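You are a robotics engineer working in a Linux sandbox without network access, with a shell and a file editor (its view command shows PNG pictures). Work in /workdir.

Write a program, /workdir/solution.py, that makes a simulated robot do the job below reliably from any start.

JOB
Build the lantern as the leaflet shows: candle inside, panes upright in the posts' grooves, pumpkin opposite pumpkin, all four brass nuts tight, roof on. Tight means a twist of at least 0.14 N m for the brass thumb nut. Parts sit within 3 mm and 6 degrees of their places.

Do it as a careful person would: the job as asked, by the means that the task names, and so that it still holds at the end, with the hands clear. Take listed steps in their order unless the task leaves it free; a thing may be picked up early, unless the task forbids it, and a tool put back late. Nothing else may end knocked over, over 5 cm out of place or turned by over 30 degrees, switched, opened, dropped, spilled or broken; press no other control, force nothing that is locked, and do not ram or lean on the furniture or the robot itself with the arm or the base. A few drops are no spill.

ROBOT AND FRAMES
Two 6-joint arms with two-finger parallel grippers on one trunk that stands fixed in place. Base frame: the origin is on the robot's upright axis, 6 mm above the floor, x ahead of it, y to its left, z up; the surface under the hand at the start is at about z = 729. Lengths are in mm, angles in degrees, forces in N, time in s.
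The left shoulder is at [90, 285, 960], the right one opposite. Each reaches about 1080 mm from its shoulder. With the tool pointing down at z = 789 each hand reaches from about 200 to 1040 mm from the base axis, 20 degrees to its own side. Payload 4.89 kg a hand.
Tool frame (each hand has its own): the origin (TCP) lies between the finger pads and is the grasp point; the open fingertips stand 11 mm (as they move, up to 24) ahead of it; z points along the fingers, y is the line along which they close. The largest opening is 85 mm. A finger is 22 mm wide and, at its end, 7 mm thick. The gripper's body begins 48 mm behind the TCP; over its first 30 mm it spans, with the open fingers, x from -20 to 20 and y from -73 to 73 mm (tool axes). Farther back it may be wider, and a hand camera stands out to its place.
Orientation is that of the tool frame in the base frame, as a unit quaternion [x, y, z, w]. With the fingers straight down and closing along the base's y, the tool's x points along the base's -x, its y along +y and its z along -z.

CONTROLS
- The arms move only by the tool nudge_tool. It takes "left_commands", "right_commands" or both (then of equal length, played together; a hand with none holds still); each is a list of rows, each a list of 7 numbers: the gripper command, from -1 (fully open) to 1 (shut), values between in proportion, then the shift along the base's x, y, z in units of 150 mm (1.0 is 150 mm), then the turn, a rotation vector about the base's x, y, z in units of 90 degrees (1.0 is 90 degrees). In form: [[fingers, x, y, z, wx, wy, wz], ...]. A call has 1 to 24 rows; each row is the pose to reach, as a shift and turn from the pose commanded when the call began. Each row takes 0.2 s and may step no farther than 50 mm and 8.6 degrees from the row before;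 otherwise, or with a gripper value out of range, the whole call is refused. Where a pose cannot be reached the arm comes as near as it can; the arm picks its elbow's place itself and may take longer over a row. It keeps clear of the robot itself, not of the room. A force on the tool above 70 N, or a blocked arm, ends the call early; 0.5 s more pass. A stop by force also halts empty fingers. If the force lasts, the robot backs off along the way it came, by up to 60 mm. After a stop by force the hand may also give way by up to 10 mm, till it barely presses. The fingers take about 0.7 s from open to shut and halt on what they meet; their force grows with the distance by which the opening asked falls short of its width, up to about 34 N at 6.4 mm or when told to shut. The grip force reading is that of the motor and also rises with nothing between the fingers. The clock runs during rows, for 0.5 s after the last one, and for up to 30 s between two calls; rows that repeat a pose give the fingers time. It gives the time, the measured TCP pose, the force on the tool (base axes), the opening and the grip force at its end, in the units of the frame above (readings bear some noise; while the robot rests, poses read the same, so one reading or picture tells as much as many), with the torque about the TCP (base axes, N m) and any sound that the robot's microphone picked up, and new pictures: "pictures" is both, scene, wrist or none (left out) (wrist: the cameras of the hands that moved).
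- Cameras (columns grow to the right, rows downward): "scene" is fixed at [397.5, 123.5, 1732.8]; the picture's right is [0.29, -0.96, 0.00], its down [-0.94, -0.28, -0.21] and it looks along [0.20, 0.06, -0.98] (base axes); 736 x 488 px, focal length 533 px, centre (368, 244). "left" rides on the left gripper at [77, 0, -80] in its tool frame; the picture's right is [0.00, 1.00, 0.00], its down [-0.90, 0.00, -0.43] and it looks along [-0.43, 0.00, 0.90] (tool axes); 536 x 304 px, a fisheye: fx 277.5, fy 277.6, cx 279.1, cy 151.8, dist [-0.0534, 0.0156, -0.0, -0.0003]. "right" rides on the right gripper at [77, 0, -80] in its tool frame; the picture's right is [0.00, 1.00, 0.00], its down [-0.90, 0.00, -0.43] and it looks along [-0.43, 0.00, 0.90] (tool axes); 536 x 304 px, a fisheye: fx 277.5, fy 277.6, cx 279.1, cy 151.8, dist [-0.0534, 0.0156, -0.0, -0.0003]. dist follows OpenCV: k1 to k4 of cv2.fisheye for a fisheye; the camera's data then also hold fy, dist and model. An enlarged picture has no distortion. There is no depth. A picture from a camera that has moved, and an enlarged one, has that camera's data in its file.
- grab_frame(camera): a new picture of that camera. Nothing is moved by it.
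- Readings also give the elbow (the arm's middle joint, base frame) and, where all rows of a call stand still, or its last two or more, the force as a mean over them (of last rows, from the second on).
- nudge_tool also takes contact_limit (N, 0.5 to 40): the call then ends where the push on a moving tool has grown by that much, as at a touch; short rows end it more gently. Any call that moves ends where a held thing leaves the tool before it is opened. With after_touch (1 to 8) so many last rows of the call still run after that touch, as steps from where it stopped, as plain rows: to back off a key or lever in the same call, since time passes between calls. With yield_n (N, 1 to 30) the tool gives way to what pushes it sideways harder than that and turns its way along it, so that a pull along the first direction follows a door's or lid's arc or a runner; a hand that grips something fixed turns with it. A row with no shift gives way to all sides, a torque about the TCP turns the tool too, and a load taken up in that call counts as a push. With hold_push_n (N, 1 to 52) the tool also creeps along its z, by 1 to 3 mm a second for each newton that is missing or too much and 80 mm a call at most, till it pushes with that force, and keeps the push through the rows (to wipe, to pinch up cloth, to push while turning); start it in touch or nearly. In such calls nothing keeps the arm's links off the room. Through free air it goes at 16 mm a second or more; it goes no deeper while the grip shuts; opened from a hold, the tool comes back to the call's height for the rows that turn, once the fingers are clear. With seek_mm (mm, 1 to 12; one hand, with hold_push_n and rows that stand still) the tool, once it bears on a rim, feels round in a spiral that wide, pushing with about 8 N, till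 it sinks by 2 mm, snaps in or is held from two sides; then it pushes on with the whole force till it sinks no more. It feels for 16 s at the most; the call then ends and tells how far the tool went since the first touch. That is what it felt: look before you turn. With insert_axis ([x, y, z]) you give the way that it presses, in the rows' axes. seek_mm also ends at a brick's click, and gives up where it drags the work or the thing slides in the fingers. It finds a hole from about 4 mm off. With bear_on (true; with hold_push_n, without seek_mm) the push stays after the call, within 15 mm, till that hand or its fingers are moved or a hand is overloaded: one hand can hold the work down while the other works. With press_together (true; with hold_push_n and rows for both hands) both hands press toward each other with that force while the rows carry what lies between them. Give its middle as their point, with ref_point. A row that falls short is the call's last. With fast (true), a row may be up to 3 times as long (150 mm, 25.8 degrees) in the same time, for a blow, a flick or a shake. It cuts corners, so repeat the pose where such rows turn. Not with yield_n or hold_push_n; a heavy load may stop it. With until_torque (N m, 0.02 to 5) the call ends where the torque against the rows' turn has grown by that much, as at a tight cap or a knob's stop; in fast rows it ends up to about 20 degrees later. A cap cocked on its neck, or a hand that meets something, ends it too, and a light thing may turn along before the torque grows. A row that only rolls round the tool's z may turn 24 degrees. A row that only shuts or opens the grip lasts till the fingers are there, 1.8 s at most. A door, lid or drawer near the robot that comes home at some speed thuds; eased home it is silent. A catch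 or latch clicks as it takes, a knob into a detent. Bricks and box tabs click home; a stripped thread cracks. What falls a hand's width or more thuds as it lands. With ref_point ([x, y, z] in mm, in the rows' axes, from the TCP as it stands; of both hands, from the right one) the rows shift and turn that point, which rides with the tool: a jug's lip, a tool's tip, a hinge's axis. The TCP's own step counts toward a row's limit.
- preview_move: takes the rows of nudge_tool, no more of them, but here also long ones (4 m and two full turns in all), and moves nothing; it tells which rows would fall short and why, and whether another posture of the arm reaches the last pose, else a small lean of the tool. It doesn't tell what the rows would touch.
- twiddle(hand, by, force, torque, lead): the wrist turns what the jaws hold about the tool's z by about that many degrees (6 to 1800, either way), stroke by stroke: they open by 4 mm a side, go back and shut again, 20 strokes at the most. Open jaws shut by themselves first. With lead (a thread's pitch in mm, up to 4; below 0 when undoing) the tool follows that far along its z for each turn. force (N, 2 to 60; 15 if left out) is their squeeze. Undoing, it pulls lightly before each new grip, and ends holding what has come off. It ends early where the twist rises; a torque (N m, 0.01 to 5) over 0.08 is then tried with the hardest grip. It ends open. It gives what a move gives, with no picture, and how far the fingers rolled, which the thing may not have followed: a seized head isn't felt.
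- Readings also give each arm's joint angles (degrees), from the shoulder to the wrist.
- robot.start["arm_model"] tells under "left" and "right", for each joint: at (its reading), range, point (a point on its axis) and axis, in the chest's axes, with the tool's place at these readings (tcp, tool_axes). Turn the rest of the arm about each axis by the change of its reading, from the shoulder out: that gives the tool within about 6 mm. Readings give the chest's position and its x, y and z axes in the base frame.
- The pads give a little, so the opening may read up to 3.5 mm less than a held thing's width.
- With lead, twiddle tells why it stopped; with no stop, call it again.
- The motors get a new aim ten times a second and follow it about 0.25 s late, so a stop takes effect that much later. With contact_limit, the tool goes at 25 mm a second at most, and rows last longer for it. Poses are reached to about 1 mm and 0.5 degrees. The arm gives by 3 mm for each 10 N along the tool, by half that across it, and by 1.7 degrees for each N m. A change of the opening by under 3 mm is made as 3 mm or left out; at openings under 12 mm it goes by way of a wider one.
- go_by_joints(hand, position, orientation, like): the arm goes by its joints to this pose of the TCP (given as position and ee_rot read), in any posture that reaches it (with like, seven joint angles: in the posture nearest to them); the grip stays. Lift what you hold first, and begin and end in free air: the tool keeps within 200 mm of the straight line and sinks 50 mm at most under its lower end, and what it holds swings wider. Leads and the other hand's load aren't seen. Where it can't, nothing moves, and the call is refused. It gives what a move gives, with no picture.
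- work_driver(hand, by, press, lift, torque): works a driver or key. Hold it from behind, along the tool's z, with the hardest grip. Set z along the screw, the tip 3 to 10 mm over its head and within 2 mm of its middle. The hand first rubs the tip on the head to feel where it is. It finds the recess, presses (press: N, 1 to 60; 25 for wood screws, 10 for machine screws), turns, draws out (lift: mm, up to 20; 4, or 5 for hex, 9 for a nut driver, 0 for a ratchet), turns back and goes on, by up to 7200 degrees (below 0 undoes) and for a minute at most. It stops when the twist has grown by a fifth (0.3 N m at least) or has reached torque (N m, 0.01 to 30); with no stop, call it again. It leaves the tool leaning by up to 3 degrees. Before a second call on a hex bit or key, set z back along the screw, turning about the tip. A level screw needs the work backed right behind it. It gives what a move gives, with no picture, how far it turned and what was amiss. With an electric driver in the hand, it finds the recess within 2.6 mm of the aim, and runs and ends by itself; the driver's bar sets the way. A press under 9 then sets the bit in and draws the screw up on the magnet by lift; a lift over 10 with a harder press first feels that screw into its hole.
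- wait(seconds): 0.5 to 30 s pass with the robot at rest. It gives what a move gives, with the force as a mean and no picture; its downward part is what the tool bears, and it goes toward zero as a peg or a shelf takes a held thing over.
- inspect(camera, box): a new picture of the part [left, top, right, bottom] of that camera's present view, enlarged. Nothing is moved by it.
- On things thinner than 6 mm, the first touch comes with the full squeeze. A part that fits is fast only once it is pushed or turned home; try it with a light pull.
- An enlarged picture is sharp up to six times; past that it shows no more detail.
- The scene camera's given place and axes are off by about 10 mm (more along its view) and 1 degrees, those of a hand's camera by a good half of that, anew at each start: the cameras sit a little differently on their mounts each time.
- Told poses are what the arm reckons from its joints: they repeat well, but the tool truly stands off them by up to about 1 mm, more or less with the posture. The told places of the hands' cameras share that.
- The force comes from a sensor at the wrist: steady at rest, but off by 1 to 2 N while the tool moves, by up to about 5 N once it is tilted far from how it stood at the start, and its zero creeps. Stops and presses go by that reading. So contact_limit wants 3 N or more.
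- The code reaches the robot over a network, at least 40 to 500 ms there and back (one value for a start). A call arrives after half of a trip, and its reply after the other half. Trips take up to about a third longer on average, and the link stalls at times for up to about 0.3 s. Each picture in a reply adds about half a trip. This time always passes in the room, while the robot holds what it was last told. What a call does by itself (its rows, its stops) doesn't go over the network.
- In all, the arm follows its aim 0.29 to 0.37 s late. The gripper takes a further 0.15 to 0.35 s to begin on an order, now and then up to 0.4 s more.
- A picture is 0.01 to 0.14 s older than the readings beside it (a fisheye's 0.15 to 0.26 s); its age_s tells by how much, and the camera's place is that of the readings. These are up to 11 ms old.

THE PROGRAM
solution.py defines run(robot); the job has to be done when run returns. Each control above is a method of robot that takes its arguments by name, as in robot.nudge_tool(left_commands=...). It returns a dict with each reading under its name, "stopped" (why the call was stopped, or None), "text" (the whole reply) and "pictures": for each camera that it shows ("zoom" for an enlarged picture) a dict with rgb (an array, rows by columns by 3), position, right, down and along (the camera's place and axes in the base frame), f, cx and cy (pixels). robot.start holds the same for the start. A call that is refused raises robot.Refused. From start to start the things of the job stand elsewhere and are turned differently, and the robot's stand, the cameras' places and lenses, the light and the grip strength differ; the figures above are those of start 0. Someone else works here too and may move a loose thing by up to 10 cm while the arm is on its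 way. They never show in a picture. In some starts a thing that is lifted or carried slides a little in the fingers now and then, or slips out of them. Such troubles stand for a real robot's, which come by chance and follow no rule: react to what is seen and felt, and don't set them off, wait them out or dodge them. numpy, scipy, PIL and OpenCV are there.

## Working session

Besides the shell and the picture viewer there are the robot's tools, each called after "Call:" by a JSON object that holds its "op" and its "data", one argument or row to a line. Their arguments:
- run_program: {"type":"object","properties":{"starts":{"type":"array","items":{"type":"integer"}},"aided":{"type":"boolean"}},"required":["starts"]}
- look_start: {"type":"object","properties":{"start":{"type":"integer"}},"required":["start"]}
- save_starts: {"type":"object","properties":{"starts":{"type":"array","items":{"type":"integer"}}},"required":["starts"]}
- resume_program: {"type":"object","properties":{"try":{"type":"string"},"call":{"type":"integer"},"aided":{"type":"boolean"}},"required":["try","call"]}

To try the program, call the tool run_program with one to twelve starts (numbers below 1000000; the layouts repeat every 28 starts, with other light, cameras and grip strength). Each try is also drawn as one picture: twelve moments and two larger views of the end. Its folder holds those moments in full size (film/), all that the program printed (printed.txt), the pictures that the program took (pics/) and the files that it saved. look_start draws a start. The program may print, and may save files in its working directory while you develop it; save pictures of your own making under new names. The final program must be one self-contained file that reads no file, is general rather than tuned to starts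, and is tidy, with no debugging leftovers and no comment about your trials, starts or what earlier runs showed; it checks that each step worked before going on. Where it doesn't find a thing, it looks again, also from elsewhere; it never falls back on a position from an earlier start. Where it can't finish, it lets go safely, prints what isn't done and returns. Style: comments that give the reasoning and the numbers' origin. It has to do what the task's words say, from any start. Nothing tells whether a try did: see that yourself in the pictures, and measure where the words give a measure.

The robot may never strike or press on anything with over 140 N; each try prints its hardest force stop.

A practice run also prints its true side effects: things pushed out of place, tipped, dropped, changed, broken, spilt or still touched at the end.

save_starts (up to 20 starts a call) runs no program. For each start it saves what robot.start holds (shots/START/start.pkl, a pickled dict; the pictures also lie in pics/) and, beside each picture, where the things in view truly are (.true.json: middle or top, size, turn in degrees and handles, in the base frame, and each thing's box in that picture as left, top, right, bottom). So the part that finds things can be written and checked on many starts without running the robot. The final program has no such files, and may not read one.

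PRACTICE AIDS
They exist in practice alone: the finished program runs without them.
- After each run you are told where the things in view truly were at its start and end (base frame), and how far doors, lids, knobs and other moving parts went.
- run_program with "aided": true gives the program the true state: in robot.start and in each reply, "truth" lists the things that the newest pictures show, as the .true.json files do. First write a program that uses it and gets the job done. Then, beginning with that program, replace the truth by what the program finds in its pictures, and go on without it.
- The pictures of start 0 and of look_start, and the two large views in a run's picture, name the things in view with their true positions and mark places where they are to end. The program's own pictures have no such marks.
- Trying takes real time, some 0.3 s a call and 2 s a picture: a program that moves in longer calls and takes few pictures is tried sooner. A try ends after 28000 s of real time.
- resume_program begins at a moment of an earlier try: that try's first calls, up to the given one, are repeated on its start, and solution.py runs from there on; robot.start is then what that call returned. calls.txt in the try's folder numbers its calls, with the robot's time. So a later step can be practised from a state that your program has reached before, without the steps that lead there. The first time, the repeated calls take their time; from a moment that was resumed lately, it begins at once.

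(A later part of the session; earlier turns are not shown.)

```bash
cd /workdir && cat src/00_head.py src/10_geometry.py src/20_view.py
```

```text
"""Builds the harvest lantern in the leaflet's order: candle, posts, pumpkin panes,
leaf panes, frame, nuts, roof.

Parts are found by colour in a sweep of wide pictures and then measured by fitting
their edges to enlarged ones. The fits have about 0.7 mm of play a side, so the
hand's camera is first calibrated on the lantern's base, and both the lantern and
the part in the fingers are measured anew before each part goes in. Lengths are in
mm, angles in degrees; poses are 4 x 4 matrices in the base frame.
"""
import functools
import itertools

import cv2
import numpy as np
from scipy import ndimage, optimize
from scipy.spatial import ConvexHull
from scipy.spatial.transform import Rotation


class Setback(Exception):
    """A step did not work; its text tells what was seen or felt."""


# ---------------------------------------------------------------- poses

inv = np.linalg.inv
norm = np.linalg.norm
UP = np.array([0.0, 0.0, 1.0])


def twist(motion):
    """The pose for a shift (first three numbers) and a rotation vector (last three)."""
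    result = np.eye(4)
    result[:3, :3] = Rotation.from_rotvec(motion[3:], degrees=True).as_matrix()
    result[:3, 3] = motion[:3]
    return result


def untwist(place):
    return np.r_[place[:3, 3], Rotation.from_matrix(place[:3, :3]).as_rotvec(degrees=True)]


def pose(x=0.0, y=0.0, z=0.0, yaw=0.0):
    return twist([x, y, z, 0, 0, yaw])


def turn(x=0.0, y=0.0, z=0.0):
    return twist([0, 0, 0, x, y, z])


def raised(place, height):
    return pose(z=height) @ place


def apply(place, points):
    return np.asarray(points) @ place[:3, :3].T + place[:3, 3]


def yaw_of(place):
    return np.degrees(np.arctan2(place[1, 0], place[0, 0]))


def tilt_of(place):
    return np.degrees(np.arccos(np.clip(place[2, 2], -1, 1)))


def wrap(angle, period=360.0):
    return (angle + period / 2) % period - period / 2


QUARTERS = [turn(z=90 * k) for k in range(4)]


# ---------------------------------------------------------------- shapes

def rectangle(width, depth=None, middle=(0, 0)):
    half = np.array([width, width if depth is None else depth]) / 2
    return half * [[1, 1], [-1, 1], [-1, -1], [1, -1]] + middle


def polygon(radius, corners, middle=(0, 0)):
    angles = np.arange(corners) * 2 * np.pi / corners
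    return radius * np.c_[np.cos(angles), np.sin(angles)] + middle


def at_height(outline, z):
    return np.c_[outline, np.full(len(outline), float(z))]


class Solid:
    """A convex body; it hides edges from a camera and stands in the hand's way."""

    def __init__(self, corners):
        hull = ConvexHull(corners)
        self.corners = hull.points[hull.vertices]
        self.triangles = hull.points[hull.simplices]
        self.planes = np.unique(hull.equations.round(5), axis=0)

    def heights(self, points):
        return points @ self.planes[:, :3].T + self.planes[:, 3]

    def distance(self, points):
        return self.heights(points).max(axis=-1)

    def hides(self, points, eye):
        # The body is shrunk by 0.1 mm, so that it does not hide its own near edges.
        start, end = self.heights(points) + 0.1, self.heights(eye) + 0.1
        crossing = start / np.where(start == end, 1e-9, start - end)
        enters = np.where(start > 0, np.where(end > 0, 2.0, crossing), 0.0).max(axis=1)
        leaves = np.where((start <= 0) & (end > 0), crossing, 1.0).min(axis=1)
        return enters < leaves

    def skin(self, spacing):
        """Points all over the surface, about that far apart."""
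        points = []
        for triangle in self.triangles:
            n = int(norm(triangle - np.roll(triangle, 1, axis=0), axis=1).max() / spacing) + 1
            shares = [(i, j, n - i - j) for i in range(n + 1) for j in range(n + 1 - i)]
            points.append(np.array(shares) @ triangle / n)
        points = np.vstack(points)
        _, keep = np.unique((points / spacing).round(), axis=0, return_index=True)
        return np.vstack([self.corners, points[keep]])


class Shape:
    """A part's bodies and visible edges. Its origin is the middle of its foot.

    period is the least turn about its upright axis that leaves it looking the same
    (0 for a round part), spacing the distance between the points of an edge, and
    fewest their least number.
    """

    def __init__(self, name, colour=None, period=360, spacing=4.0, fewest=1):
        self.name, self.colour, self.period, self.spacing, self.fewest = name, colour, period, spacing, fewest
        self.solids, self.cylinders = [], []
        self.lookalikes = []  # turns after which only details tell the difference
        self.points, self.tangents = np.zeros((0, 3)), np.zeros((0, 3))

    def add_edge(self, points, tangents):
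        self.points = np.vstack([self.points, points])
        self.tangents = np.vstack([self.tangents, tangents])

    def line(self, start, end):
        length = norm(end - start)
        count = max(self.fewest, round(length / self.spacing))
        shares = 0.08 + 0.84 * (np.arange(count)[:, None] + 0.5) / count  # corners blur
        self.add_edge(start + shares * (end - start), np.tile((end - start) / length, (count, 1)))

    def loop(self, outline, z):
        corners = at_height(outline, z)
        for start, end in zip(corners, np.roll(corners, -1, axis=0)):
            self.line(start, end)

    def circle(self, radius, z, middle=(0, 0)):
        spokes = polygon(1.0, max(12, round(2 * np.pi * radius / self.spacing)))
        self.add_edge(at_height(radius * spokes + middle, z), at_height(spokes[:, ::-1] * [-1, 1], 0))

    def body(self, *levels):
        self.solids.append(Solid(np.vstack([at_height(*level) for level in levels])))

    def faceted(self, *levels, solid=True):
        """A body with flat faces between outlines, each given as (outline, height)."""
        for level in levels:
            self.loop(*level)
        for lower, upper in zip(levels, levels[1:]):
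            for start, end in zip(at_height(*lower), at_height(*upper)):
                self.line(start, end)
        if solid:
            self.body(*levels)

    def cylinder(self, radius, foot, top, middle=(0, 0)):
        self.cylinders.append((np.array(middle, float), radius, foot, top))
        self.body((polygon(radius, 16, middle), foot), (polygon(radius, 16, middle), top))

    def include(self, shape, seat):
        """Adds another shape that stands upright on that seat."""
        self.add_edge(apply(seat, shape.points[::2]), shape.tangents[::2] @ seat[:3, :3].T)
        self.solids += [Solid(apply(seat, solid.corners)) for solid in shape.solids]
        self.cylinders += [(apply(seat, [*middle, 0])[:2], radius, foot + seat[2, 3], top + seat[2, 3])
                           for middle, radius, foot, top in shape.cylinders]

    def edges(self, eye):
        """Edge points and their directions; a cylinder's outline depends on the eye."""
        points, tangents = [self.points], [self.tangents]
        for middle, radius, foot, top in self.cylinders:
            toward = eye[:2] - middle
            if norm(toward) < 1.5 * radius:
                continue
            heights = np.linspace(foot, top, max(4, round((top - foot) / self.spacing)) + 2)[1:-1]
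            for side in (-1, 1):
                angle = np.arctan2(toward[1], toward[0]) + side * np.arccos(radius / norm(toward))
                limb = middle + radius * np.array([np.cos(angle), np.sin(angle)])
                points.append(np.c_[np.tile(limb, (len(heights), 1)), heights])
                tangents.append(np.tile(UP, (len(heights), 1)))
        return np.vstack(points), np.vstack(tangents)

    def corners(self):
        return np.vstack([solid.corners for solid in self.solids])

    def skin(self):
        return np.vstack([solid.skin(5.0) for solid in self.solids])

    def middle(self):
        return UP * self.corners[:, 2].max() / 2


# The kit's sizes, triangulated from enlarged pictures of its parts.
RODS = rectangle(80.0)
DECK = 18.0          # top of the base's board
RING_TOP = 24.0      # rim of the candle's ring
ROD_TOP = 124.0
SOCKET_FLOOR = 15.0  # the posts stand in square sockets, 21.6 wide
POST_HEIGHT = 89.5
PANE_WIDTH, PANE_THICKNESS, PANE_HEIGHT = 68.5, 4.0, 86.0
FRAME_WIDTH, FRAME_WINDOW, FRAME_HEIGHT = 110.0, 51.0, 10.0
POST_TOP = SOCKET_FLOOR + POST_HEIGHT
FRAME_TOP = POST_TOP + FRAME_HEIGHT
SPIGOT = 6.0         # the roof's plug, which goes into the frame's window
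RACK_FLOOR, RACK_TOP = 6.0, 21.5
RACK_SLOTS = (-66.0, -22.0, 22.0, 66.0)


def base_shape():
    shape = Shape("base", "walnut", 90, 5.0)
    shape.faceted((rectangle(115.8), 2.0), (rectangle(115.8), DECK - 0.3))
    for rod in RODS:
        shape.loop(rectangle(21.7, middle=rod), DECK)
        shape.cylinder(2.35, DECK, ROD_TOP, rod)
    shape.circle(19.7, RING_TOP)
    shape.circle(23.0, RING_TOP)
    return shape


def candle_shape():
    shape = Shape("candle", "cream", 0, 2.5)
    shape.cylinder(19.0, 0.0, 43.0)
    shape.circle(19.0, 0.0)
    shape.circle(17.6, 45.0)
    shape.cylinder(3.9, 49.5, 52.0)  # the flame's belly
    shape.body((polygon(2.0, 8), 45.0), (polygon(3.8, 8), 51.0), (polygon(0.5, 8), 61.0))
    return shape


def post_shape():
    """The grooves, 5.4 wide and 5 deep, open toward its x and y."""
    shape = Shape("post", "pine", 360, 1.6)
    outline = np.array([[10, -10], [10, -2.7], [5, -2.7], [5, 2.7], [10, 2.7], [10, 10],
                        [2.7, 10], [2.7, 5], [-2.7, 5], [-2.7, 10], [-10, 10], [-10, -10]])
    for z in (0.0, POST_HEIGHT):
        shape.loop(outline, z)
        shape.circle(3.2, z)
    shape.spacing = 8.0  # the long edges must not outvote the end, which shows the grooves
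    for foot, top in zip(at_height(outline, 0.0), at_height(outline, POST_HEIGHT)):
        shape.line(foot, top)
    shape.body((outline, 0.0), (outline, POST_HEIGHT))
    shape.lookalikes = QUARTERS[1:]
    return shape


def pane_shape(name, colour):
    # The hand's camera sees it edge-on, where only the short edges tell its place.
    shape = Shape(name, colour, 180, 7.0, fewest=10)
    outline = rectangle(PANE_WIDTH, PANE_THICKNESS)
    shape.faceted((outline, 0.0), (outline, PANE_HEIGHT))
    return shape


def rack_shape():
    shape = Shape("rack", "pine", 180, 5.0)
    shape.faceted((rectangle(90, 170), 0.0), (rectangle(90, 170), RACK_TOP))
    return shape


def frame_shape():
    shape = Shape("frame", "walnut", 90, 4.0)
    for width in (FRAME_WIDTH, FRAME_WINDOW):
        shape.faceted((rectangle(width), 0.0), (rectangle(width), FRAME_HEIGHT), solid=False)
    bar = rectangle(FRAME_WIDTH, (FRAME_WIDTH - FRAME_WINDOW) / 2, (0, (FRAME_WIDTH + FRAME_WINDOW) / 4))
    for outline in (bar, -bar, bar[:, ::-1], -bar[:, ::-1]):
        shape.body((outline, 0.0), (outline, FRAME_HEIGHT))
    for rod in RODS:
        shape.circle(3.2, FRAME_HEIGHT, rod)
    return shape


def nut_shape():
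    """Eight-sided, 18.5 across the flats, which face its x and y."""
    shape = Shape("nut", "brass", 45, 1.5)
    octagon = polygon(1.0, 16)[1::2]
    shape.faceted(*[(radius * octagon, z) for radius, z in ((7.5, 0), (10, 4), (10, 14), (6, 19))])
    shape.circle(2.6, 0.0)
    return shape


def roof_shape():
    shape = Shape("roof", "black", 90, 3.0)
    shape.faceted((rectangle(49.7), 0.0), (rectangle(49.7), SPIGOT))
    shape.faceted((rectangle(60), SPIGOT), (rectangle(60), 9.0), (rectangle(18), 22.0))
    shape.cylinder(8.5, 29.0, 38.0)
    shape.circle(6.0, 41.0)
    shape.body((polygon(5.0, 8), 22.0), (polygon(5.9, 8), 41.0))
    return shape


BASE, CANDLE, POST, RACK = base_shape(), candle_shape(), post_shape(), rack_shape()
PUMPKIN, LEAF = pane_shape("pumpkin pane", "orange"), pane_shape("leaf pane", "green")
FRAME, NUT, ROOF = frame_shape(), nut_shape(), roof_shape()
PANES = (PUMPKIN, LEAF)


def fingertip(opening):
    """How far the tips stand ahead of the TCP: 11 open, 24 shut, on links of 57 mm."""
    return np.sqrt(57.15 ** 2 - (opening / 2 - 5.5) ** 2) - 32.5


@functools.lru_cache(maxsize=None)
def gripper_shape(opening):
    """The hand in its tool frame, as measured in pictures from the other hand."""
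    shape = Shape("hand")
    tip, inner = fingertip(opening), opening / 2

    def slab(half_width, profile):
        shape.solids.append(Solid([(x, y, z) for x in (-half_width, half_width) for y, z in profile]))

    for side in (-1, 1):
        slab(11, rectangle(7.5, 37.5, (side * (inner + 3.75), tip - 18.75)))  # pad
        slab(8, rectangle(6, 32, (side * (inner + 10.5), tip - 22)))          # its back
        linkage = [(inner, tip - 37), (inner + 14, tip - 34), (inner + 31, tip - 43),
                   (max(inner + 31, 64), -70), (62, -90), (6, -72)]
        slab(18, np.array(linkage) * [side, 1])
    shape.body((rectangle(40, 50), -48), (rectangle(40, 80), -75), (rectangle(40, 80), -92))
    shape.body((polygon(40, 12), -90), (polygon(40, 12), -200))
    shape.body((rectangle(40, 36, (79, 0)), -76), (rectangle(66, 36, (66, 0)), -115))   # camera
    shape.body((rectangle(26, 40, (-42, 0)), -76), (rectangle(26, 40, (-42, 0)), -115))  # its plug
    return shape


class Thing:
    """A shape at a place."""

    def __init__(self, shape, place):
        self.shape, self.place = shape, place

    @property
    def middle(self):
        return apply(self.place, self.shape.middle)

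    @property
    def corners(self):
        return apply(self.place, self.shape.corners)

    @property
    def skin(self):
        return apply(self.place, self.shape.skin)

    def distance(self, points):
        local = apply(inv(self.place), points)
        return np.min([solid.distance(local) for solid in self.shape.solids], axis=0)

    def hides(self, points, eye):
        to_local = inv(self.place)
        points, eye = apply(to_local, points), apply(to_local, eye)
        hidden = np.zeros(len(points), bool)
        for solid in self.shape.solids:
            if solid.distance(eye) > 15:  # nearer than that is only the camera's own housing
                hidden |= solid.hides(points, eye)
        return hidden


# ---------------------------------------------------------------- pictures

# Ranges of hue, saturation and brightness, with the grey table taken as white.
COLOURS = {
    "walnut": ((8, 30), (0.15, 0.62), (0.2, 1.0)),
    "pine": ((29, 43), (0.22, 0.68), (0.35, 2.0)),
    "orange": ((10, 30), (0.6, 1.0), (0.3, 2.0)),
    "green": ((62, 110), (0.36, 0.9), (0.15, 1.1)),
    "brass": ((38, 54), (0.5, 1.0), (0.35, 2.0)),
    "cream": ((28, 65), (0.065, 0.28), (0.7, 2.0)),
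    "amber": ((25, 52), (0.3, 1.0), (0.3, 2.0)),
    "grey": ((0, 360), (0.0, 0.12), (0.55, 1.3)),
    "black": ((0, 360), (0.0, 0.22), (0.05, 0.58)),
}
EDGE_DIRECTIONS = 12


def fisheye_pixels(lens, local):
    """OpenCV's fisheye model, for points in the camera's frame."""
    off_axis = np.maximum(np.hypot(local[..., 0], local[..., 1]), 1e-9)
    angle = np.minimum(np.arctan2(off_axis, local[..., 2]), 1.6)
    bent = angle * (1 + sum(k * angle ** (2 * i + 2) for i, k in enumerate(lens["dist"])))
    return local[..., :2] * (bent / off_axis)[..., None] * [lens["f"], lens["fy"]] + [lens["cx"], lens["cy"]]


def told_camera(picture):
    place = np.eye(4)
    place[:3, :3] = Rotation.from_matrix(np.c_[picture["right"], picture["down"], picture["along"]]).as_matrix()
    place[:3, 3] = picture["position"]
    return place


def sample(image, pixels):
    pixels = np.asarray(pixels, np.float32)
    return cv2.remap(image, pixels[..., 0], pixels[..., 1], cv2.INTER_LINEAR, borderMode=cv2.BORDER_REPLICATE)


class View:
    """One picture of a hand's camera, wide or enlarged."""

    def __init__(self, picture, hand):
        self.picture, self.hand = picture, hand
        self.told = told_camera(picture)
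        self.opening, self.load, self.grip = round(hand.width), hand.load, hand.grip

    @property
    def camera(self):
        return self.told @ self.hand.mount_error

    @property
    def tool(self):
        return self.told @ inv(self.hand.mount)

    @property
    def gripper(self):
        return Thing(gripper_shape(self.opening), self.tool)

    @property
    def held(self):
        return [Thing(self.load, self.tool @ self.grip)] if self.load else []

    def pixels(self, points, camera=None):
        local = apply(inv(self.camera if camera is None else camera), points)
        if "dist" in self.picture:
            return fisheye_pixels(self.picture, local)
        centre = [self.picture["cx"], self.picture["cy"]]
        return local[..., :2] / np.maximum(local[..., 2:], 1.0) * self.picture["f"] + centre

    def inside(self, pixels, margin=4):
        rows, columns = self.picture["rgb"].shape[:2]
        return np.all((pixels >= margin) & (pixels < [columns - margin, rows - margin]), axis=-1)

    def scale(self, point):
        """Pixels per mm at that point."""
        return self.picture["f"] / norm(point - self.camera[:3, 3])

    def hsv(self):
        """Colours relative to the table's grey, which takes out the camera's cast and gain."""
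        rgb = self.picture["rgb"].astype(np.float32)
        some = rgb[::4, ::4].reshape(-1, 3)
        red, green, blue = some.T
        grey = ((some.min(axis=1) > 90) & (np.ptp(some, axis=1) < 0.27 * some.max(axis=1))
                & (2 * green - red - blue < 0.12 * green))  # not the green table next door
        white = np.median(some[grey], axis=0) if grey.any() else some.mean(axis=0)
        return cv2.cvtColor(cv2.GaussianBlur(rgb / white, (0, 0), 0.8), cv2.COLOR_RGB2HSV)

    def surroundings(self):
        """The usual brightness round each pixel, over about 20 degrees of the view."""
        levels = (100 * self.hsv[..., 2]).clip(0, 255).astype(np.uint8)
        return cv2.medianBlur(levels, min(int(self.picture["f"] / 6), 127) * 2 + 1) / 100

    def coloured(self, colour):
        low, high = np.transpose(COLOURS[colour])
        mask = np.all((self.hsv >= low) & (self.hsv <= high), axis=2)
        if colour == "cream":  # in bright light it loses its hue, but outshines the table round it
            mask |= (self.hsv[..., 1] < 0.2) & (self.hsv[..., 2] > 1.1 * np.maximum(self.surroundings, 1.0))
        return mask.astype(np.float32)

    def unblocked(self):
        """1 where the picture shows the room, 0 on the fingers, their load and the black border."""
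        mask = (self.picture["rgb"].max(axis=2) > 6).astype(np.float32)
        for thing in (self.gripper, *self.held):
            for solid in thing.shape.solids[:7]:  # the rest of the hand is behind the camera
                outline = self.pixels(apply(thing.place, solid.corners)).clip(-2000, 2000)
                cv2.fillConvexPoly(mask, cv2.convexHull(outline.astype(np.int32)), 0.0)
        return cv2.erode(mask, np.ones((15, 15)))

    def lab(self):
        lab = cv2.cvtColor(self.picture["rgb"].astype(np.float32) / 255, cv2.COLOR_RGB2Lab)
        return cv2.GaussianBlur(lab, (0, 0), 0.9)

    def grain(self):
        """The slope that noise alone gives; most of any picture is plain surface."""
        return max(0.12, float(np.median(norm(self.lab[::3, 2:] - self.lab[::3, :-2], axis=2))) / 2)

    def edge_maps(self):
        """For each direction, from 0 to 1, how clearly an edge runs across it."""
        down, right = np.gradient(self.lab, axis=(0, 1))
        xx, xy, yy = (cv2.blur((a * b).sum(axis=2), (3, 3))
                      for a, b in ((right, right), (right, down), (down, down)))
        slope = np.sqrt(np.maximum(xx + yy, 1e-9))
        clear = np.maximum(slope - 2 * self.grain, 0)
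        clear /= clear + 1.5
        maps = []
        for angle in np.arange(EDGE_DIRECTIONS) * 2 * np.pi / EDGE_DIRECTIONS:
            agreement = ((xx - yy) * np.cos(angle) + 2 * xy * np.sin(angle)) / slope ** 2
            maps.append((clear * np.maximum(agreement, 0) ** 3).astype(np.float32))
        return maps

    def visible_edges(self, thing, blockers=()):
        """The thing's edge points and tangents (in its own frame) that this picture shows."""
        eye = self.camera[:3, 3]
        points, tangents = thing.shape.edges(apply(inv(thing.place), eye))
        placed = apply(thing.place, points)
        shown = self.inside(self.pixels(placed))
        for blocker in (thing, self.gripper, *blockers):
            shown &= ~blocker.hides(placed, eye)
        return points[shown], tangents[shown]

    def outline(self, place, points, tangents):
        """Pixels of edge points, and the edges' normals there."""
        pixels = self.pixels(apply(place, points))
        along = self.pixels(apply(place, points + 0.1 * tangents)) - pixels
        return pixels, along[:, ::-1] * [-1, 1] / (norm(along, axis=1, keepdims=True) + 1e-9)

    def nearest_edges(self, pixels, normals, reach):
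        """Offsets along the normals to the likeliest edge within reach, and trust from 0 to 1."""
        offsets = np.arange(-reach - 2, reach + 3)
        across = pixels[:, None] + offsets[:, None] * normals[:, None]
        along = (normals[:, ::-1] * [-1, 1])[:, None]
        profile = sum(sample(self.lab, across + shift * along) for shift in (-2, 0, 2)) / 3
        slope = norm(profile[:, 2:] - profile[:, :-2], axis=2) / 2
        before, at, after = slope[:, :-2], slope[:, 1:-1], slope[:, 2:]
        peaks = at * ((at >= before) & (at > after))
        best = (np.sqrt(peaks) * np.exp(-0.7 * (offsets[2:-2] / reach) ** 2)).argmax(axis=1)
        index = np.arange(len(pixels)), best
        bend = np.minimum(before[index] - 2 * at[index] + after[index], -1e-6)
        found = best - reach + np.clip(0.5 * (before[index] - after[index]) / bend, -0.5, 0.5)
        return found, np.clip((peaks[index] - 2 * self.grain) / 1.5, 0, 1)
```

```bash
cd /workdir && cat src/25_fit.py src/30_arm.py
```

```text
# ---------------------------------------------------------------- measuring

# How far a thing may be from where it is expected: x, y, z, then turns about them.
ON_TABLE = (8, 8, 0.5, 0.05, 0.05, 10)
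# A held part, in axes whose x and y lie in the pads: as it was gripped, and once it has slid.
PADS = pose(z=12) @ turn(x=90)
AS_GRIPPED = (1.5, 0.12, 0.3, 0.3, 1, 0.02)
SLID = (3, 3, 0.3, 0.3, 1, 5)
MOUNT_DOUBT = (6, 6, 10, 0.6, 0.6, 0.6)  # a hand's camera on its mount


def fit(view, thing, doubt, blockers=(), frame=None):
    """Moves a thing till its edges lie on those in the picture.

    doubt holds the standard deviations of its place, in the axes of frame (else upright
    axes at its middle). Gives the share of the edges that were met, and the new place.
    """
    points, tangents = view.visible_edges(thing, blockers)
    if len(points) < 10:
        return 0.0, thing.place
    frame = pose(*thing.middle) if frame is None else frame
    in_frame, stiffness, state = inv(frame) @ thing.place, np.power(doubt, -2.0), np.zeros(6)

    def place(at):
        return frame @ twist(at) @ in_frame

    for reach in (7, 5, 3, 3):  # pixels
        pixels, normals = view.outline(place(state), points, tangents)
        offsets, trust = view.nearest_edges(pixels, normals, reach)
        nudged = np.array([view.pixels(apply(place(state + 0.01 * step), points)) for step in np.eye(6)])
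        slopes = ((nudged - pixels) * normals).sum(axis=2).T / 0.01
        change = np.zeros(6)
        for tolerance in np.geomspace(reach / 2, reach / 6, 6):
            # Neighbouring points share their errors, hence the weight of only a half each.
            weights = 0.5 * trust / (1 + ((offsets - slopes @ change) / tolerance) ** 2)
            change = np.linalg.solve(slopes.T * weights @ slopes + np.diag(stiffness),
                                     slopes.T * weights @ offsets - state * stiffness)
        state += change
    met = (trust > 0.1) * np.exp(-((offsets - slopes @ change) / 1.5) ** 2)
    return float(met.mean()), place(state)


def search(view, thing, span, turns, blockers=(), frame=None, count=5):
    """Likely places of a thing that may have slid by span along the x and y of frame
    (else of the table) and turned about its z by one of turns. Best first."""
    frame = pose(*thing.middle) if frame is None else frame
    scale = view.scale(thing.middle)
    step = max(4 / scale, span / 16)
    blur = np.ones((int(step * scale) // 2 * 2 + 1,) * 2)  # no edge may fall between two steps
    maps = np.array([cv2.blur(cv2.dilate(layer, blur), (3, 3)) for layer in view.edge_maps])
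    maps[:, [0, -1]] = maps[:, :, [0, -1]] = 0
    line = np.arange(-round(span / step), round(span / step) + 1) * step
    shifts = np.array(list(itertools.product(line, line, [0.0])))
    found = []
    for angle in turns:
        place = frame @ turn(z=angle) @ inv(frame) @ thing.place
        points, tangents = view.visible_edges(Thing(thing.shape, place), blockers)
        if len(points) < 10:
            continue
        pixels, normals = view.outline(place, points, tangents)
        direction = np.round(np.arctan2(normals[:, 1], normals[:, 0]) / np.pi * EDGE_DIRECTIONS).astype(int)
        drift = [view.pixels(apply(place, points) + frame[:3, axis]) - pixels for axis in (0, 1)]
        moved = (pixels + 0.5 + np.tensordot(shifts[:, :2], drift, 1)).astype(int)
        moved = moved.clip(0, np.array(maps.shape[:0:-1]) - 1)
        scores = maps[direction % EDGE_DIRECTIONS, moved[..., 1], moved[..., 0]].mean(axis=1)
        found.append((scores.max(), pose(*frame[:3, :3] @ shifts[scores.argmax()]) @ place))
    places = []
    for _, place in sorted(found, key=lambda entry: -entry[0]):
        if all(abs(apply(place - other, thing.shape.corners)).max() > 2.5 for other in places):
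            places.append(place)
    return places[:count]


def recognise(view, thing, span, turns, doubt, blockers=(), frame=None, alike=True):
    """The best fit among the likely places of a thing."""
    def fits(places):
        return [fit(view, Thing(thing.shape, place), doubt, blockers, frame) for place in places]

    def evidence(entry):  # an edge that is there is met 7 times in 10, one that is not twice
        return (entry[0] - 0.45) * len(view.visible_edges(Thing(thing.shape, entry[1]), blockers)[0])

    _, place = max(fits([thing.place, *search(view, thing, span, turns, blockers, frame)]), key=lambda entry: entry[0])
    return max(fits([place] + [place @ lookalike for lookalike in thing.shape.lookalikes if alike]), key=evidence)


def solve_mount(views, places, shape):
    """The camera's error on its mount and the place of a level thing, such that the places
    that the views gave for that thing, each by itself, agree."""
    points = shape.corners[::max(1, len(shape.corners) // 16)]
    seen = [view.pixels(apply(place, points)) for view, place in zip(views, places)]
    start = pose(*places[0][:3, 3], yaw_of(places[0]))

    def misfit(state):
        placed = apply(start @ pose(*state[6:]), points)
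        offsets = [(view.pixels(placed, view.told @ twist(state[:6])) - pixels) / view.scale(placed[0])
                   for view, pixels in zip(views, seen)]
        return np.r_[np.ravel(offsets) / 0.5, state[:6] / MOUNT_DOUBT]

    state = optimize.least_squares(misfit, np.zeros(10), loss="soft_l1").x
    return twist(state[:6]), start @ pose(*state[6:])


def all_turns(shape, period=None):
    """Turns in steps that move the shape's rim by about 1 mm."""
    period = shape.period if period is None else period
    step = np.clip(np.degrees(1.2 / norm(shape.corners[:, :2], axis=1).max()), 1.5, 5)
    return np.arange(-period / 2, period / 2, step) if period else [0.0]


def colour_share(view, thing, blockers=()):
    """How much of the thing's visible surface has the colour that it should have."""
    eye, points = view.camera[:3, 3], thing.skin
    pixels = view.pixels(thing.middle + 0.93 * (points - thing.middle))
    shown = view.inside(pixels)
    for blocker in (thing, view.gripper, *blockers):
        shown &= ~blocker.hides(points, eye)
    return float(sample(view.coloured(thing.shape.colour), pixels[None, shown]).mean()) if shown.any() else 0.0


class TableMap:
    """What several wide pictures agree on, as maps of the table seen from above."""

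    CELL = 4.0

    def __init__(self, views, table):
        self.views, self.table, self.layers = views, table, {}
        eyes = np.array([view.camera[:2, 3] for view in views])
        self.corner = eyes.min(axis=0) - [200, 450]  # as far as the fisheye sees well
        size = ((eyes.max(axis=0) + 450 - self.corner) / self.CELL).astype(int)
        self.grid = self.corner + self.CELL * np.moveaxis(np.indices(size), 0, -1)

    def agreement(self, images, height):
        """The weighted mean of one image per view, on a level at that height."""
        points = np.dstack([self.grid, np.full(self.grid.shape[:2], self.table + height)])
        votes, total = 0.0, 0.02
        for view, image in zip(self.views, images):
            pixels = view.pixels(points)
            nearness = (300 / norm(points - view.camera[:3, 3], axis=2)).clip(0, 1) ** 3
            weight = nearness * view.inside(pixels) * sample(view.unblocked, pixels)
            votes, total = votes + weight * sample(image, pixels), total + weight
        return (votes / total).astype(np.float32)

    def layer(self, colour, height):
        if (colour, height) not in self.layers:
            self.layers[colour, height] = self.agreement([view.coloured(colour) for view in self.views], height)
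        return self.layers[colour, height]

    def match(self, thing, colour, height):
        """For each cell, how well that colour fills the thing's section at that height, and only that."""
        half = int(norm(thing.corners[:, :2], axis=1).max() / self.CELL) + 6
        cells = self.CELL * (np.moveaxis(np.indices((2 * half + 1,) * 2), 0, -1) - half)
        within = thing.distance(np.dstack([cells, np.full(cells.shape[:2], height)])) < 0.5
        outside = ndimage.distance_transform_edt(~within) * self.CELL
        around = (outside > 7) & (outside < 18)
        return cv2.filter2D(self.layer(colour, height), -1, within / within.sum() - around / around.sum())

    def candidates(self, shape, rest, sections):
        """Where the shape, resting that way, explains the (colour, height) sections: (score, place)."""
        yaws = np.arange(0, 180, 7.5)
        scores = [np.mean([self.match(Thing(shape, pose(yaw=yaw) @ rest), *section) for section in sections], axis=0)
                  for yaw in yaws]
        best, which = np.max(scores, axis=0), np.argmax(scores, axis=0)
        peaks = np.argwhere((best == ndimage.maximum_filter(best, 13)) & (best > 0.15))
        return [(float(best[i, j]), pose(*self.grid[i, j], self.table, yaws[which[i, j]]) @ rest) for i, j in peaks]

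    def bare_spots(self):
        """Points of the table, 20 mm apart, each with its distance from what is not bare table."""
        room = ndimage.distance_transform_edt(self.layer("grey", 0) > 0.5) * self.CELL
        return zip(self.grid[::5, ::5].reshape(-1, 2), room[::5, ::5].ravel())


# ---------------------------------------------------------------- arms

FINGERS_DOWN = turn(y=180)
WIDE_OPEN = 85.0
ROW_MM, ROW_DEGREES, MAX_ROWS = 45.0, 7.4, 24  # a call then turns by less than half a turn


def tool_pose(position, yaw, lean=(0, 0, 0)):
    """Fingers down, turned by yaw (0: camera toward the robot), then leant over."""
    return twist([*position, *lean]) @ pose(yaw=yaw) @ FINGERS_DOWN


class Hand:
    """One arm with its gripper and camera."""

    # Link lengths as robot.start["arm_model"] gives them: upper arm, forearm, sideways
    # offset of the wrist, first to second wrist joint, wrist to TCP.
    UPPER, FORE, OFFSET, WRIST, TOOL = 425.0, 392.0, 134.0, 100.0, 242.0

    def __init__(self, robot, side):
        self.robot, self.side = robot, side
        self.reading = start = robot.start
        first_joint = np.array(start["arm_model"][side]["point"][0])
        self.shoulder = start["chest position"] + first_joint @ np.array(start["chest axes"])
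        self.home = self.aim = self.tool
        self.opening = min(self.width, WIDE_OPEN)
        self.lens = start["pictures"][side]
        self.first_mount = inv(self.tool) @ told_camera(self.lens)
        self.mount_samples = [np.zeros(6)]
        self.mount = self.first_mount  # the camera in the tool frame, as told
        self.mount_error = np.eye(4)   # where it truly sits, seen from there
        self.calibrated = False
        self.load = None               # the shape in the fingers
        self.grip = None               # its place in the tool frame
        self.source = None             # where it was picked up

    # -- readings

    @property
    def tool(self):
        place = pose(*self.reading[self.side + "_position"])
        place[:3, :3] = Rotation.from_quat(self.reading[self.side + "_ee_rot"]).as_matrix()
        return place

    @property
    def width(self):
        return self.reading[self.side + "_width"]

    @property
    def force(self):
        return np.array(self.reading.get(self.side + "_mean force", self.reading[self.side + "_ft_force"]))

    @property
    def torque(self):
        return np.array(self.reading[self.side + "_ft_torque"])

    # -- reach

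    def heading(self, wrist):
        """Direction of the arm's plane, which passes beside the wrist."""
        x, y = (wrist - self.shoulder)[:2]
        aside = np.arcsin(min(1.0, self.OFFSET / np.hypot(x, y)))
        return np.degrees(np.arctan2(y, x) + np.sign(self.shoulder[1]) * aside)

    def posture(self, place):
        """The three wrist joints' centres from the forearm out, and the roll joint's angle."""
        along = place[:3, 2]
        third = place[:3, 3] - self.TOOL * along
        across = pose(yaw=self.heading(third))[:3, 1]
        axis = np.cross(along, across)
        axis /= max(norm(axis), 1e-6)
        second = third - self.WRIST * axis
        first = second + np.sign(self.shoulder[1]) * self.OFFSET * across
        roll = np.arctan2(np.cross(axis, place[:3, 0]) @ along, -axis @ place[:3, 0])
        return (first, second, third), np.degrees(roll)

    def reaches(self, place, spare=15.0):
        """The elbow must stay bent but not folded (164 degrees), the roll under its 175."""
        joints, roll = self.posture(place)
        return 170 < norm(joints[0] - self.shoulder) < self.UPPER + self.FORE - spare and abs(roll) < 165

    def coordinates(self, place):
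        """Position, yaw and lean, with the yaw counted the way that the roll joint can go."""
        axis = np.cross(-UP, place[:3, 2])
        lean = axis / max(norm(axis), 1e-9) * np.degrees(np.arctan2(norm(axis), -place[2, 2]))
        yaw = yaw_of(turn(*-lean) @ place @ inv(FINGERS_DOWN))
        heading = self.heading(place[:3, 3] - self.TOOL * place[:3, 2])
        return np.r_[place[:3, 3], heading + wrap(yaw - heading), lean]

    # -- moving

    def path(self, start, end, step=ROW_MM, step_degrees=ROW_DEGREES):
        first, last = self.coordinates(start), self.coordinates(end)
        change = last - first
        rows = max(1, int(np.ceil(max(norm(change[:3]) / step, norm(change[3:]) / step_degrees) - 1e-6)))
        stations = (first + change * row / rows for row in range(1, rows + 1))
        return [tool_pose(at[:3], at[3], at[4:]) for at in stations]

    def play(self, places, **options):
        """Runs through these poses, one a row. Gives the reason if it was stopped."""
        for first in range(0, len(places), MAX_ROWS):
            start, batch = self.aim, places[first:first + MAX_ROWS]
            fingers = 1 - 2 * self.opening / WIDE_OPEN
            rows = [np.r_[fingers, (place - start)[:3, 3] / 150, untwist(place @ inv(start))[3:] / 90].tolist()
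                    for place in batch]
            self.reading = self.robot.nudge_tool(**{self.side + "_commands": rows}, **options)
            self.aim = batch[-1]
            off = untwist(inv(self.aim) @ self.tool)
            if self.reading["stopped"] or norm(off[:3]) > 8 or norm(off[3:]) > 4:
                self.aim = self.halted_on([start, *batch])
                return self.reading["stopped"] or "the arm fell short"
        return None

    def halted_on(self, places):
        """After a stop, the robot aims at that point of the rows' line which the tool has got to."""
        line, here = np.array([self.coordinates(place) for place in places]), self.coordinates(self.tool)
        steps = np.diff(line, axis=0)
        shares = ((here - line[:-1]) * steps).sum(axis=1) / ((steps ** 2).sum(axis=1) + 1e-9)
        at = min(line[:-1] + shares.clip(0, 1)[:, None] * steps, key=lambda point: norm(point - here))
        return tool_pose(at[:3], at[3], at[4:]) if norm(at - here) < 2 else self.tool

    def go(self, *places, step=ROW_MM, step_degrees=ROW_DEGREES, rest=0):
        """Moves through free air; rest rows at the end let the arm come to a stand."""
        rows = []
        for start, end in zip((self.aim, *places), places):
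            rows += self.path(start, end, step, step_degrees)
        stopped = self.play(rows + rest * [places[-1]])
        if stopped:
            raise Setback(f"the {self.side} hand did not arrive: {stopped}")

    def settle(self, target, point, tolerance=0.35):
        """Brings a point of the tool onto its aim.

        The arm lands up to 1 mm and half a degree off, but reads where it is. It leaves out or
        overdoes moves as small as that, so each correction goes by a short detour.
        """
        self.go(target, step=15, rest=1)
        for _ in range(3):
            askew = norm(untwist(inv(target) @ self.tool)[3:]) > tolerance
            miss = apply(self.tool - target, np.zeros(3) if askew else point)
            if norm(miss[:2]) < tolerance and not askew:
                break
            self.aim = pose(*0.7 * miss) @ self.aim
            self.go(raised(target, 1.5) @ turn(x=1.2 * askew, z=1.2 * askew), target, rest=1)

    def set_fingers(self, opening):
        self.opening = opening
        self.play(3 * [self.aim])  # the gripper may begin up to 0.75 s late

    # -- looking

    def view(self, picture):
        # Both readings are rounded; their mean relation is good to a few hundredths.
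        self.mount_samples.append(untwist(inv(self.tool @ self.first_mount) @ told_camera(picture)))
        self.mount = self.first_mount @ twist(np.median(self.mount_samples, axis=0))
        return View(picture, self)

    def wide_view(self):
        return self.view(self.robot.grab_frame(camera=self.side)["pictures"][self.side])

    def close_view(self, points, margin=8.0):
        """An enlarged picture of these points, with a margin in mm round them."""
        local = apply(inv(self.tool @ self.mount @ self.mount_error), points)
        pixels = fisheye_pixels(self.lens, local)
        scale = self.lens["f"] / norm(local, axis=1).mean()
        # At least 80 mm across: any closer, the bevels on the edges show as edges of their own.
        extra = max(margin * scale, (80 * scale - np.ptp(pixels, axis=0).max()) / 2)
        size = np.array(self.lens["rgb"].shape[1::-1])
        low = np.clip(pixels.min(axis=0) - extra, 0, size - 40)
        high = np.clip(pixels.max(axis=0) + extra, low + 40, size)
        box = [int(side) for side in (*low, *high)]
        return self.view(self.robot.inspect(camera=self.side, box=box)["pictures"]["zoom"])
```

```bash
cd /workdir && cat src/35_kit.py && sed -n 1,290p src/40_job.py
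```

```text
# ---------------------------------------------------------------- the kit

class Handling:
    """How a part is gripped and where it may catch on its way in.

    width is what the jaws read on it, tips the height of the fingertips over its foot, yaws
    the ways that the hand may face, catches the heights over its seat at which it meets an edge.
    """

    def __init__(self, width, tips, yaws, catches, aside=0.0):
        self.width, self.catches = width, catches
        self.opening = width + 11.0
        self.grasps = [tool_pose((0, aside, tips + fingertip(width)), yaw) for yaw in yaws]
        if aside:
            self.grasps = [quarter @ grasp for quarter in QUARTERS for grasp in self.grasps]


PANE_HANDLING = Handling(PANE_THICKNESS, 56.0, (0, 180), (POST_TOP - DECK,))
HANDLING = {
    CANDLE: Handling(38.0, 16.0, range(0, 360, 15), (RING_TOP - DECK,)),
    POST: Handling(20.0, 58.0, range(0, 360, 90), (ROD_TOP - SOCKET_FLOOR, DECK - SOCKET_FLOOR)),
    PUMPKIN: PANE_HANDLING,
    LEAF: PANE_HANDLING,
    # The frame is wider than the jaws open, so one finger goes into its window.
    FRAME: Handling(29.5, 1.8, (0, 180), (ROD_TOP - POST_TOP,), aside=(FRAME_WIDTH + FRAME_WINDOW) / 4),
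    NUT: Handling(19.6, 3.5, range(0, 360, 45), (ROD_TOP - FRAME_TOP,)),
    ROOF: Handling(17.0, 24.5, range(0, 360, 15), (SPIGOT,)),
}

# The leaflet's steps, each with its parts' seats on the base.
STEPS = {
    CANDLE: [pose(z=DECK)],
    POST: [quarter @ pose(*RODS[2], SOCKET_FLOOR) for quarter in QUARTERS],
    PUMPKIN: [quarter @ pose(0, RODS[2, 1], DECK) for quarter in QUARTERS[0::2]],
    LEAF: [quarter @ pose(0, RODS[2, 1], DECK) for quarter in QUARTERS[1::2]],
    FRAME: [pose(z=POST_TOP)],
    NUT: [quarter @ pose(*RODS[2], FRAME_TOP) for quarter in QUARTERS],
    ROOF: [pose(z=FRAME_TOP - SPIGOT)],
}

# How things rest before they are used, and the colours of their sections at some heights.
RESTS = {
    BASE: [(pose(), [("walnut", 15)])],
    RACK: [(pose(), [("pine", 18)])],
    CANDLE: [(pose(), [("cream", 36), ("amber", 51)])],
    POST: [(pose(), [("pine", 45), ("pine", 80)])],
    PUMPKIN: [(pose(z=RACK_FLOOR), [("orange", 82)])],
    LEAF: [(pose(z=RACK_FLOOR), [("green", 82)])],
    FRAME: [(pose(), [("walnut", 7)])],
    NUT: [(pose(), [("brass", 10)])],
    ROOF: [(pose(), [("black", 7.5)])],
}

PITCH = 0.8         # M5
THREAD_START = 5.0  # a nut drops over the rod's tip and meets the thread this far over its seat
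TIGHT = 0.14        # N m, as the job asks


def equivalents(shape, place):
    return [place @ turn(z=angle) for angle in range(0, 360, shape.period or 15)]


def clearance(place, opening, things):
    """The least distance between the hand at that place and these things."""
    near = [thing.skin for thing in things if norm((thing.middle - place[:3, 3])[:2]) < 220]
    return Thing(gripper_shape(round(opening)), place).distance(np.vstack(near)).min() if near else np.inf


# ---------------------------------------------------------------- the job

# Heights over the table.
SWEEP = 285.0   # the TCP for wide pictures; the leaflet leans back out of its way
LOOK = 220.0    # the TCP for a first close picture
CRUISE = 180.0  # the TCP of an empty hand: its tips clear the finished lantern
CARRY = 155.0   # the foot of a carried part: 20 over the nuts
SWEEP_ROWS = (430.0, 590.0, 750.0)  # each picture shows some 300 mm of the table's depth

TOUCH = 4.0  # N; the force reads up to 2 N off while the arm moves


class Hunch:
    """Odds on how far beside its measured place an opening truly is, as the tries tell them."""

    PLAY = 0.65
    OFFSETS = np.moveaxis(np.mgrid[-30:31, -30:31], 0, -1) / 10

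    def __init__(self, middle, doubt):
        self.odds = (1 + (norm(self.OFFSETS - middle, axis=2) / doubt) ** 2 / 3) ** -3

    def caught_at(self, offset):
        self.odds *= 1 - 0.9 * np.exp(-(norm(self.OFFSETS - offset, axis=2) / self.PLAY) ** 4)

    def best_try(self):
        chances = ndimage.gaussian_filter(self.odds, 4.0)  # the play and the arm's scatter together
        return self.OFFSETS.reshape(-1, 2)[chances.argmax()]


class Job:
    def __init__(self, robot):
        self.robot = robot
        self.left, self.right = Hand(robot, "left"), Hand(robot, "right")
        self.hand = self.right
        self.table = 735.0   # the stated height, till the camera has measured it
        self.chart = None    # the last sweep
        self.loose = []      # what it suggests is on the table, likeliest first
        self.lantern = None  # the base with all that is built on it
        self.built = []      # (shape, seat)
        self.open_seats = {shape: list(seats) for shape, seats in STEPS.items()}

    # -- getting about

    def over(self, place, height):
        return raised(place, self.table + height - place[2, 3])

    def travel(self, place, rest=1):
        """Up, across and down."""
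        hand = self.hand
        height = max(CRUISE, hand.aim[2, 3] - self.table, place[2, 3] - self.table)
        hand.go(self.over(hand.aim, height), self.over(place, height), place, step=30 if hand.load else ROW_MM, rest=rest)

    def park(self):
        """Out to the hand's own side, where the other arm can pass."""
        aside = 30 if self.hand is self.left else -180
        self.travel(self.over(tool_pose(self.hand.shoulder + [300, aside, 0], 0), SWEEP + 80), rest=0)

    def use(self, hand):
        if hand is not self.hand:
            self.park()
            self.hand = hand

    def hand_for(self, point):
        for hand in (self.left, self.right):
            if hand.reaches(self.over(tool_pose(point, 0), LOOK)):
                return hand
        return None

    def around(self, thing):
        return [other for other in (*self.loose, self.lantern)
                if other is not thing and other and norm(other.middle - thing.middle) < 250]

    def blockers(self, thing):
        """What may hide a part of it; a false hint in its very place must not."""
        return [other for other in self.around(thing)
                if other.distance(thing.middle) > 0 and thing.distance(other.middle) > 0]

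    # -- finding things

    def sweep(self, attempt=0):
        """Wide pictures from a grid between the places where the hands started; later attempts shift it."""
        hand, views = self.hand, []
        columns = np.linspace(self.left.home[1, 3], self.right.home[1, 3] - 60, 4 + attempt % 2)
        for x in np.array(SWEEP_ROWS) - (0, 110, 50)[attempt % 3]:
            for y in columns:
                station = self.over(tool_pose((x, y, 0), 0), SWEEP)
                while not hand.reaches(station, spare=30):
                    station[:2, 3] += 0.02 * (hand.shoulder[:2] + [450, 0] - station[:2, 3])
                self.travel(station, rest=2)
                views.append(hand.wide_view())
            columns = columns[::-1]
        self.chart = TableMap(views, self.table)

    def hints(self, shape):
        """Places where the last sweep shows the shape's colours, likeliest first."""
        found = []
        for rest, sections in RESTS[shape]:
            for score, place in self.chart.candidates(shape, rest, sections):
                thing = Thing(shape, place)
                if self.lantern and shape is not BASE:
                    offset = apply(inv(self.lantern.place), thing.middle)[:2]
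                    if abs(offset).max() < 62:
                        continue
                    score -= max(0, norm(offset) - 400) / 1000  # another kit lies on the next table
                if self.hand_for(thing.middle):
                    found.append((score, thing))
        return [thing for _, thing in sorted(found, key=lambda entry: -entry[0])]

    def take_stock(self):
        self.loose = self.hints(RACK)[:2]
        for shape, seats in self.open_seats.items():
            self.loose += self.hints(shape)[:len(seats) - (self.hand.load is shape)]

    def look_at(self, thing):
        """Goes to see it closely, but no farther out than the sweep went: a hint may be the leaflet's print."""
        x, y, _ = thing.middle
        self.travel(self.over(tool_pose((min(x - 40, SWEEP_ROWS[-1]), y, 0), 0), SWEEP if self.hand.load else LOOK))

    def find_lantern(self):
        shape = self.lantern.shape if self.lantern else BASE
        doubt = ON_TABLE if self.hand.calibrated else (8, 8, 15, 1, 1, 5)
        for attempt in range(3):
            self.sweep(attempt)
            for hint in self.hints(BASE)[:4]:
                if self.hand_for(hint.middle) is not self.hand:
                    continue
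                thing = Thing(shape, hint.place)
                self.look_at(thing)
                view = self.hand.close_view(thing.corners, 30)
                heights = (0,) if self.hand.calibrated else (-14, 0, 14)
                quality, thing.place = max((recognise(view, Thing(shape, raised(hint.place, height)), 28, all_turns(shape), doubt, view.held)
                                            for height in heights), key=lambda entry: entry[0])
                self.note("lantern?", quality, untwist(thing.place))
                if quality > 0.55:
                    self.lantern = thing
                    return
        raise Setback("the lantern's base is not to be seen")

    def calibrate(self, thing):
        """Finds how the camera sits on the hand, from pictures of one thing taken from all round.

        Turning the hand tells the camera's sideways place, leaning it the camera's height, and
        changing the distance and stepping aside tell its direction.
        """
        hand, views, places = self.hand, [], []
        stations = [(280, 0, 0, 0), (250, -70, 0, 0), (300, -130, 0, 0), (330, -60, 25, 0), (300, 0, 0, 120),
                    (420, 0, 0, 0), (300, 0, -15, 0), (330, 0, 30, 0), (300, 0, 0, -120), (330, 60, 25, 0),
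                    (300, 130, 0, 0), (250, 70, 0, 0), (220, 0, 0, 0)]
        for distance, yaw, lean, aside in stations:
            tool = turn(z=yaw) @ turn(y=-lean) @ FINGERS_DOWN
            tool[:3, 3] = thing.place[:3, 3] + BASE.middle - apply(tool @ hand.mount, [-aside, 0, distance])
            # Small parts may lie beside the leaflet, where the camera must not swing outward.
            if not hand.reaches(tool) or (abs(yaw) > 90 and thing is not self.lantern):
                continue
            hand.go(tool, rest=2)
            view = hand.close_view(thing.corners, 20)
            quality, place = recognise(view, thing, 20, [0], (8, 8, 15, 1, 1, 0.5))
            if quality > 0.5:
                views.append(view)
                places.append(place)
                thing.place = place
        if len(views) < 6:
            raise Setback(f"the {thing.shape.name} was lost from sight while the camera was calibrated")
        hand.mount_error, thing.place = solve_mount(views, places, thing.shape)
        hand.calibrated = True
        self.note("calibrated", len(views), untwist(hand.mount_error), untwist(thing.place))

    def prepare(self):
        self.use(self.left)
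        self.find_lantern()
        self.calibrate(self.lantern)
        self.table = self.lantern.place[2, 3]
        self.chart = TableMap(self.chart.views, self.table)
        self.take_stock()

    def confirm(self, thing):
        """Looks closely whether a hint is that part, and measures it."""
        self.use(self.hand_for(thing.middle) or self.hand)
        span, doubt = (14, ON_TABLE) if self.hand.calibrated else (26, (8, 8, 15, 1, 1, 5))
        self.look_at(thing)
        view, blockers = self.hand.close_view(thing.corners, span + 6), self.blockers(thing)
        quality, place = recognise(view, thing, span, all_turns(thing.shape), doubt, blockers)
        share = colour_share(view, Thing(thing.shape, place), blockers)
        self.note(thing.shape.name + "?", quality, share, untwist(place))
        if quality < 0.55 or share < 0.35:
            return False
        thing.place = place
        if not self.hand.calibrated:
            self.calibrate(thing)
        return True

    def find(self, shape):
        def elbow_room(thing):  # one close neighbour leaves a way to grip it, two may not
            return min(70, sorted([norm(other.middle - thing.middle) for other in self.around(thing)] + [70, 70])[1])

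        for attempt in range(4):
            known = sorted((thing for thing in self.loose if thing.shape is shape), key=elbow_room, reverse=True)
            if attempt == 0:
                hints = known[:1]  # if that one is gone, others may have moved too
            else:
                hints = known + self.hints(shape)[len(known):len(known) + 2 * attempt]
            for thing in hints:
                confirmed = self.confirm(thing)
                self.loose = [thing] * confirmed + [other for other in self.loose if other is not thing]
                if confirmed:
                    return thing
            if attempt < 3:
                self.use(self.left)
                self.sweep(attempt)
                self.take_stock()
        raise Setback(f"no {shape.name} is to be seen")

    def measure_lantern(self, *newcomers):
        """It stands loose on the table, and gives way to every part that goes in."""
        view = self.hand.close_view(self.lantern.corners)
        blockers, doubt = [*self.blockers(self.lantern), *view.held, *newcomers], (4, 4, 0.02, 0.005, 0.005, 3)
        for span, turns in ((4, [0]), (20, np.arange(-21, 22, 1.5))):
            quality, place = recognise(view, self.lantern, span, turns, doubt, blockers)
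            self.note("  lantern", quality, untwist(inv(self.lantern.place) @ place)[[0, 1, 5]])
            if quality > 0.42:
                self.lantern.place = place
                return view
        return None

    # -- handling parts

    def awkwardness(self, place, opening, obstacles):
        """What speaks against a pose of the hand: little room, or a camera that is turned away
        from the robot, all the more at the back of the table, where the leaflet stands."""
        if not (self.hand.reaches(place) and self.hand.reaches(self.over(place, LOOK + 20), spare=5)):
            return np.inf
        turned = (self.hand.coordinates(place)[3] / 90) ** 2 * (1 + max(0, place[0, 3] - 700) / 25)
        return turned + max(0, 12 - clearance(place, opening, obstacles)) ** 2 / 8

    def best_way(self, thing, grasp, targets):
        """The awkwardness and the number of the target to which that grasp brings the thing best."""
        obstacles = [other for other in (*self.loose, self.lantern) if other is not thing]
        return min((self.awkwardness(target @ grasp, HANDLING[thing.shape].opening, obstacles), number)
                   for number, target in enumerate(targets))

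    def choose_grasp(self, thing, targets):
        """The least awkward grasp that brings the thing to one of the targets, if there is any."""
        handling = HANDLING[thing.shape]
        picks = sorted(((self.awkwardness(thing.place @ grasp, handling.opening, self.blockers(thing)), grasp)
                        for grasp in handling.grasps), key=lambda option: option[0])
        cost, grasp = min(((cost + self.best_way(thing, grasp, targets)[0], grasp) for cost, grasp in picks[:4]),
                          key=lambda option: option[0])
        self.note("  cost", cost)
        return grasp if np.isfinite(cost) else None

    def pick(self, thing, grasp):
        hand, shape = self.hand, thing.shape
        handling = HANDLING[shape]
        hand.opening = handling.opening
        self.travel(self.over(thing.place @ grasp, thing.corners[:, 2].max() - self.table + 35))
        # Someone may have moved it meanwhile; from here it is also measured best.
        quality, place = recognise(hand.close_view(thing.corners), thing, 2, [0], ON_TABLE, self.blockers(thing))
        change, thing.place = untwist(inv(thing.place) @ place), place
        self.note("  again", quality, change)
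        if quality < 0.5 or (shape.period and norm(change[3:]) > 10):
            raise Setback(f"the {shape.name} is not as it was seen")
        if not shape.period:
            thing.place = place @ turn(z=-change[5])
        if hand.play(hand.path(hand.aim, raised(thing.place @ grasp, 3), step=10), contact_limit=TOUCH):
            raise Setback(f"the fingers touched something on their way to the {shape.name}")
        hand.settle(thing.place @ grasp, np.zeros(3), tolerance=0.6)
        grip = inv(hand.tool) @ thing.place
        hand.set_fingers(0)
        self.note("  gripped", hand.width, untwist(grip @ grasp))
        if abs(hand.width - handling.width) > 2.5:
            raise Setback(f"the jaws read {hand.width} mm, which is not the {shape.name}")
        # The pads centre it and square it up between them.
        hand.grip = twist(untwist(grip @ grasp) * [1, 0, 1, 0, 1, 0]) @ inv(grasp)
        hand.load, hand.source = shape, thing.place
        self.loose.remove(thing)
        hand.go(raised(hand.aim, 25), step=8)
        hand.go(raised(hand.aim, self.table + CARRY - 25 - thing.corners[:, 2].min()), step=25)

    def holds(self):
        return self.hand.load and self.hand.width > HANDLING[self.hand.load].width - 3

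    def measure_load(self):
        """Checks that the part is still held, and measures how."""
        hand, shape = self.hand, self.hand.load
        if not self.holds():
            raise Setback(f"the {shape.name} has slipped out")
        view = hand.close_view(apply(hand.tool @ hand.grip, shape.corners), 14)
        pads = view.tool @ PADS
        _, place = recognise(view, *view.held, 1, [0], AS_GRIPPED, frame=pads)
        quality, free = fit(view, Thing(shape, place), SLID, frame=pads)
```

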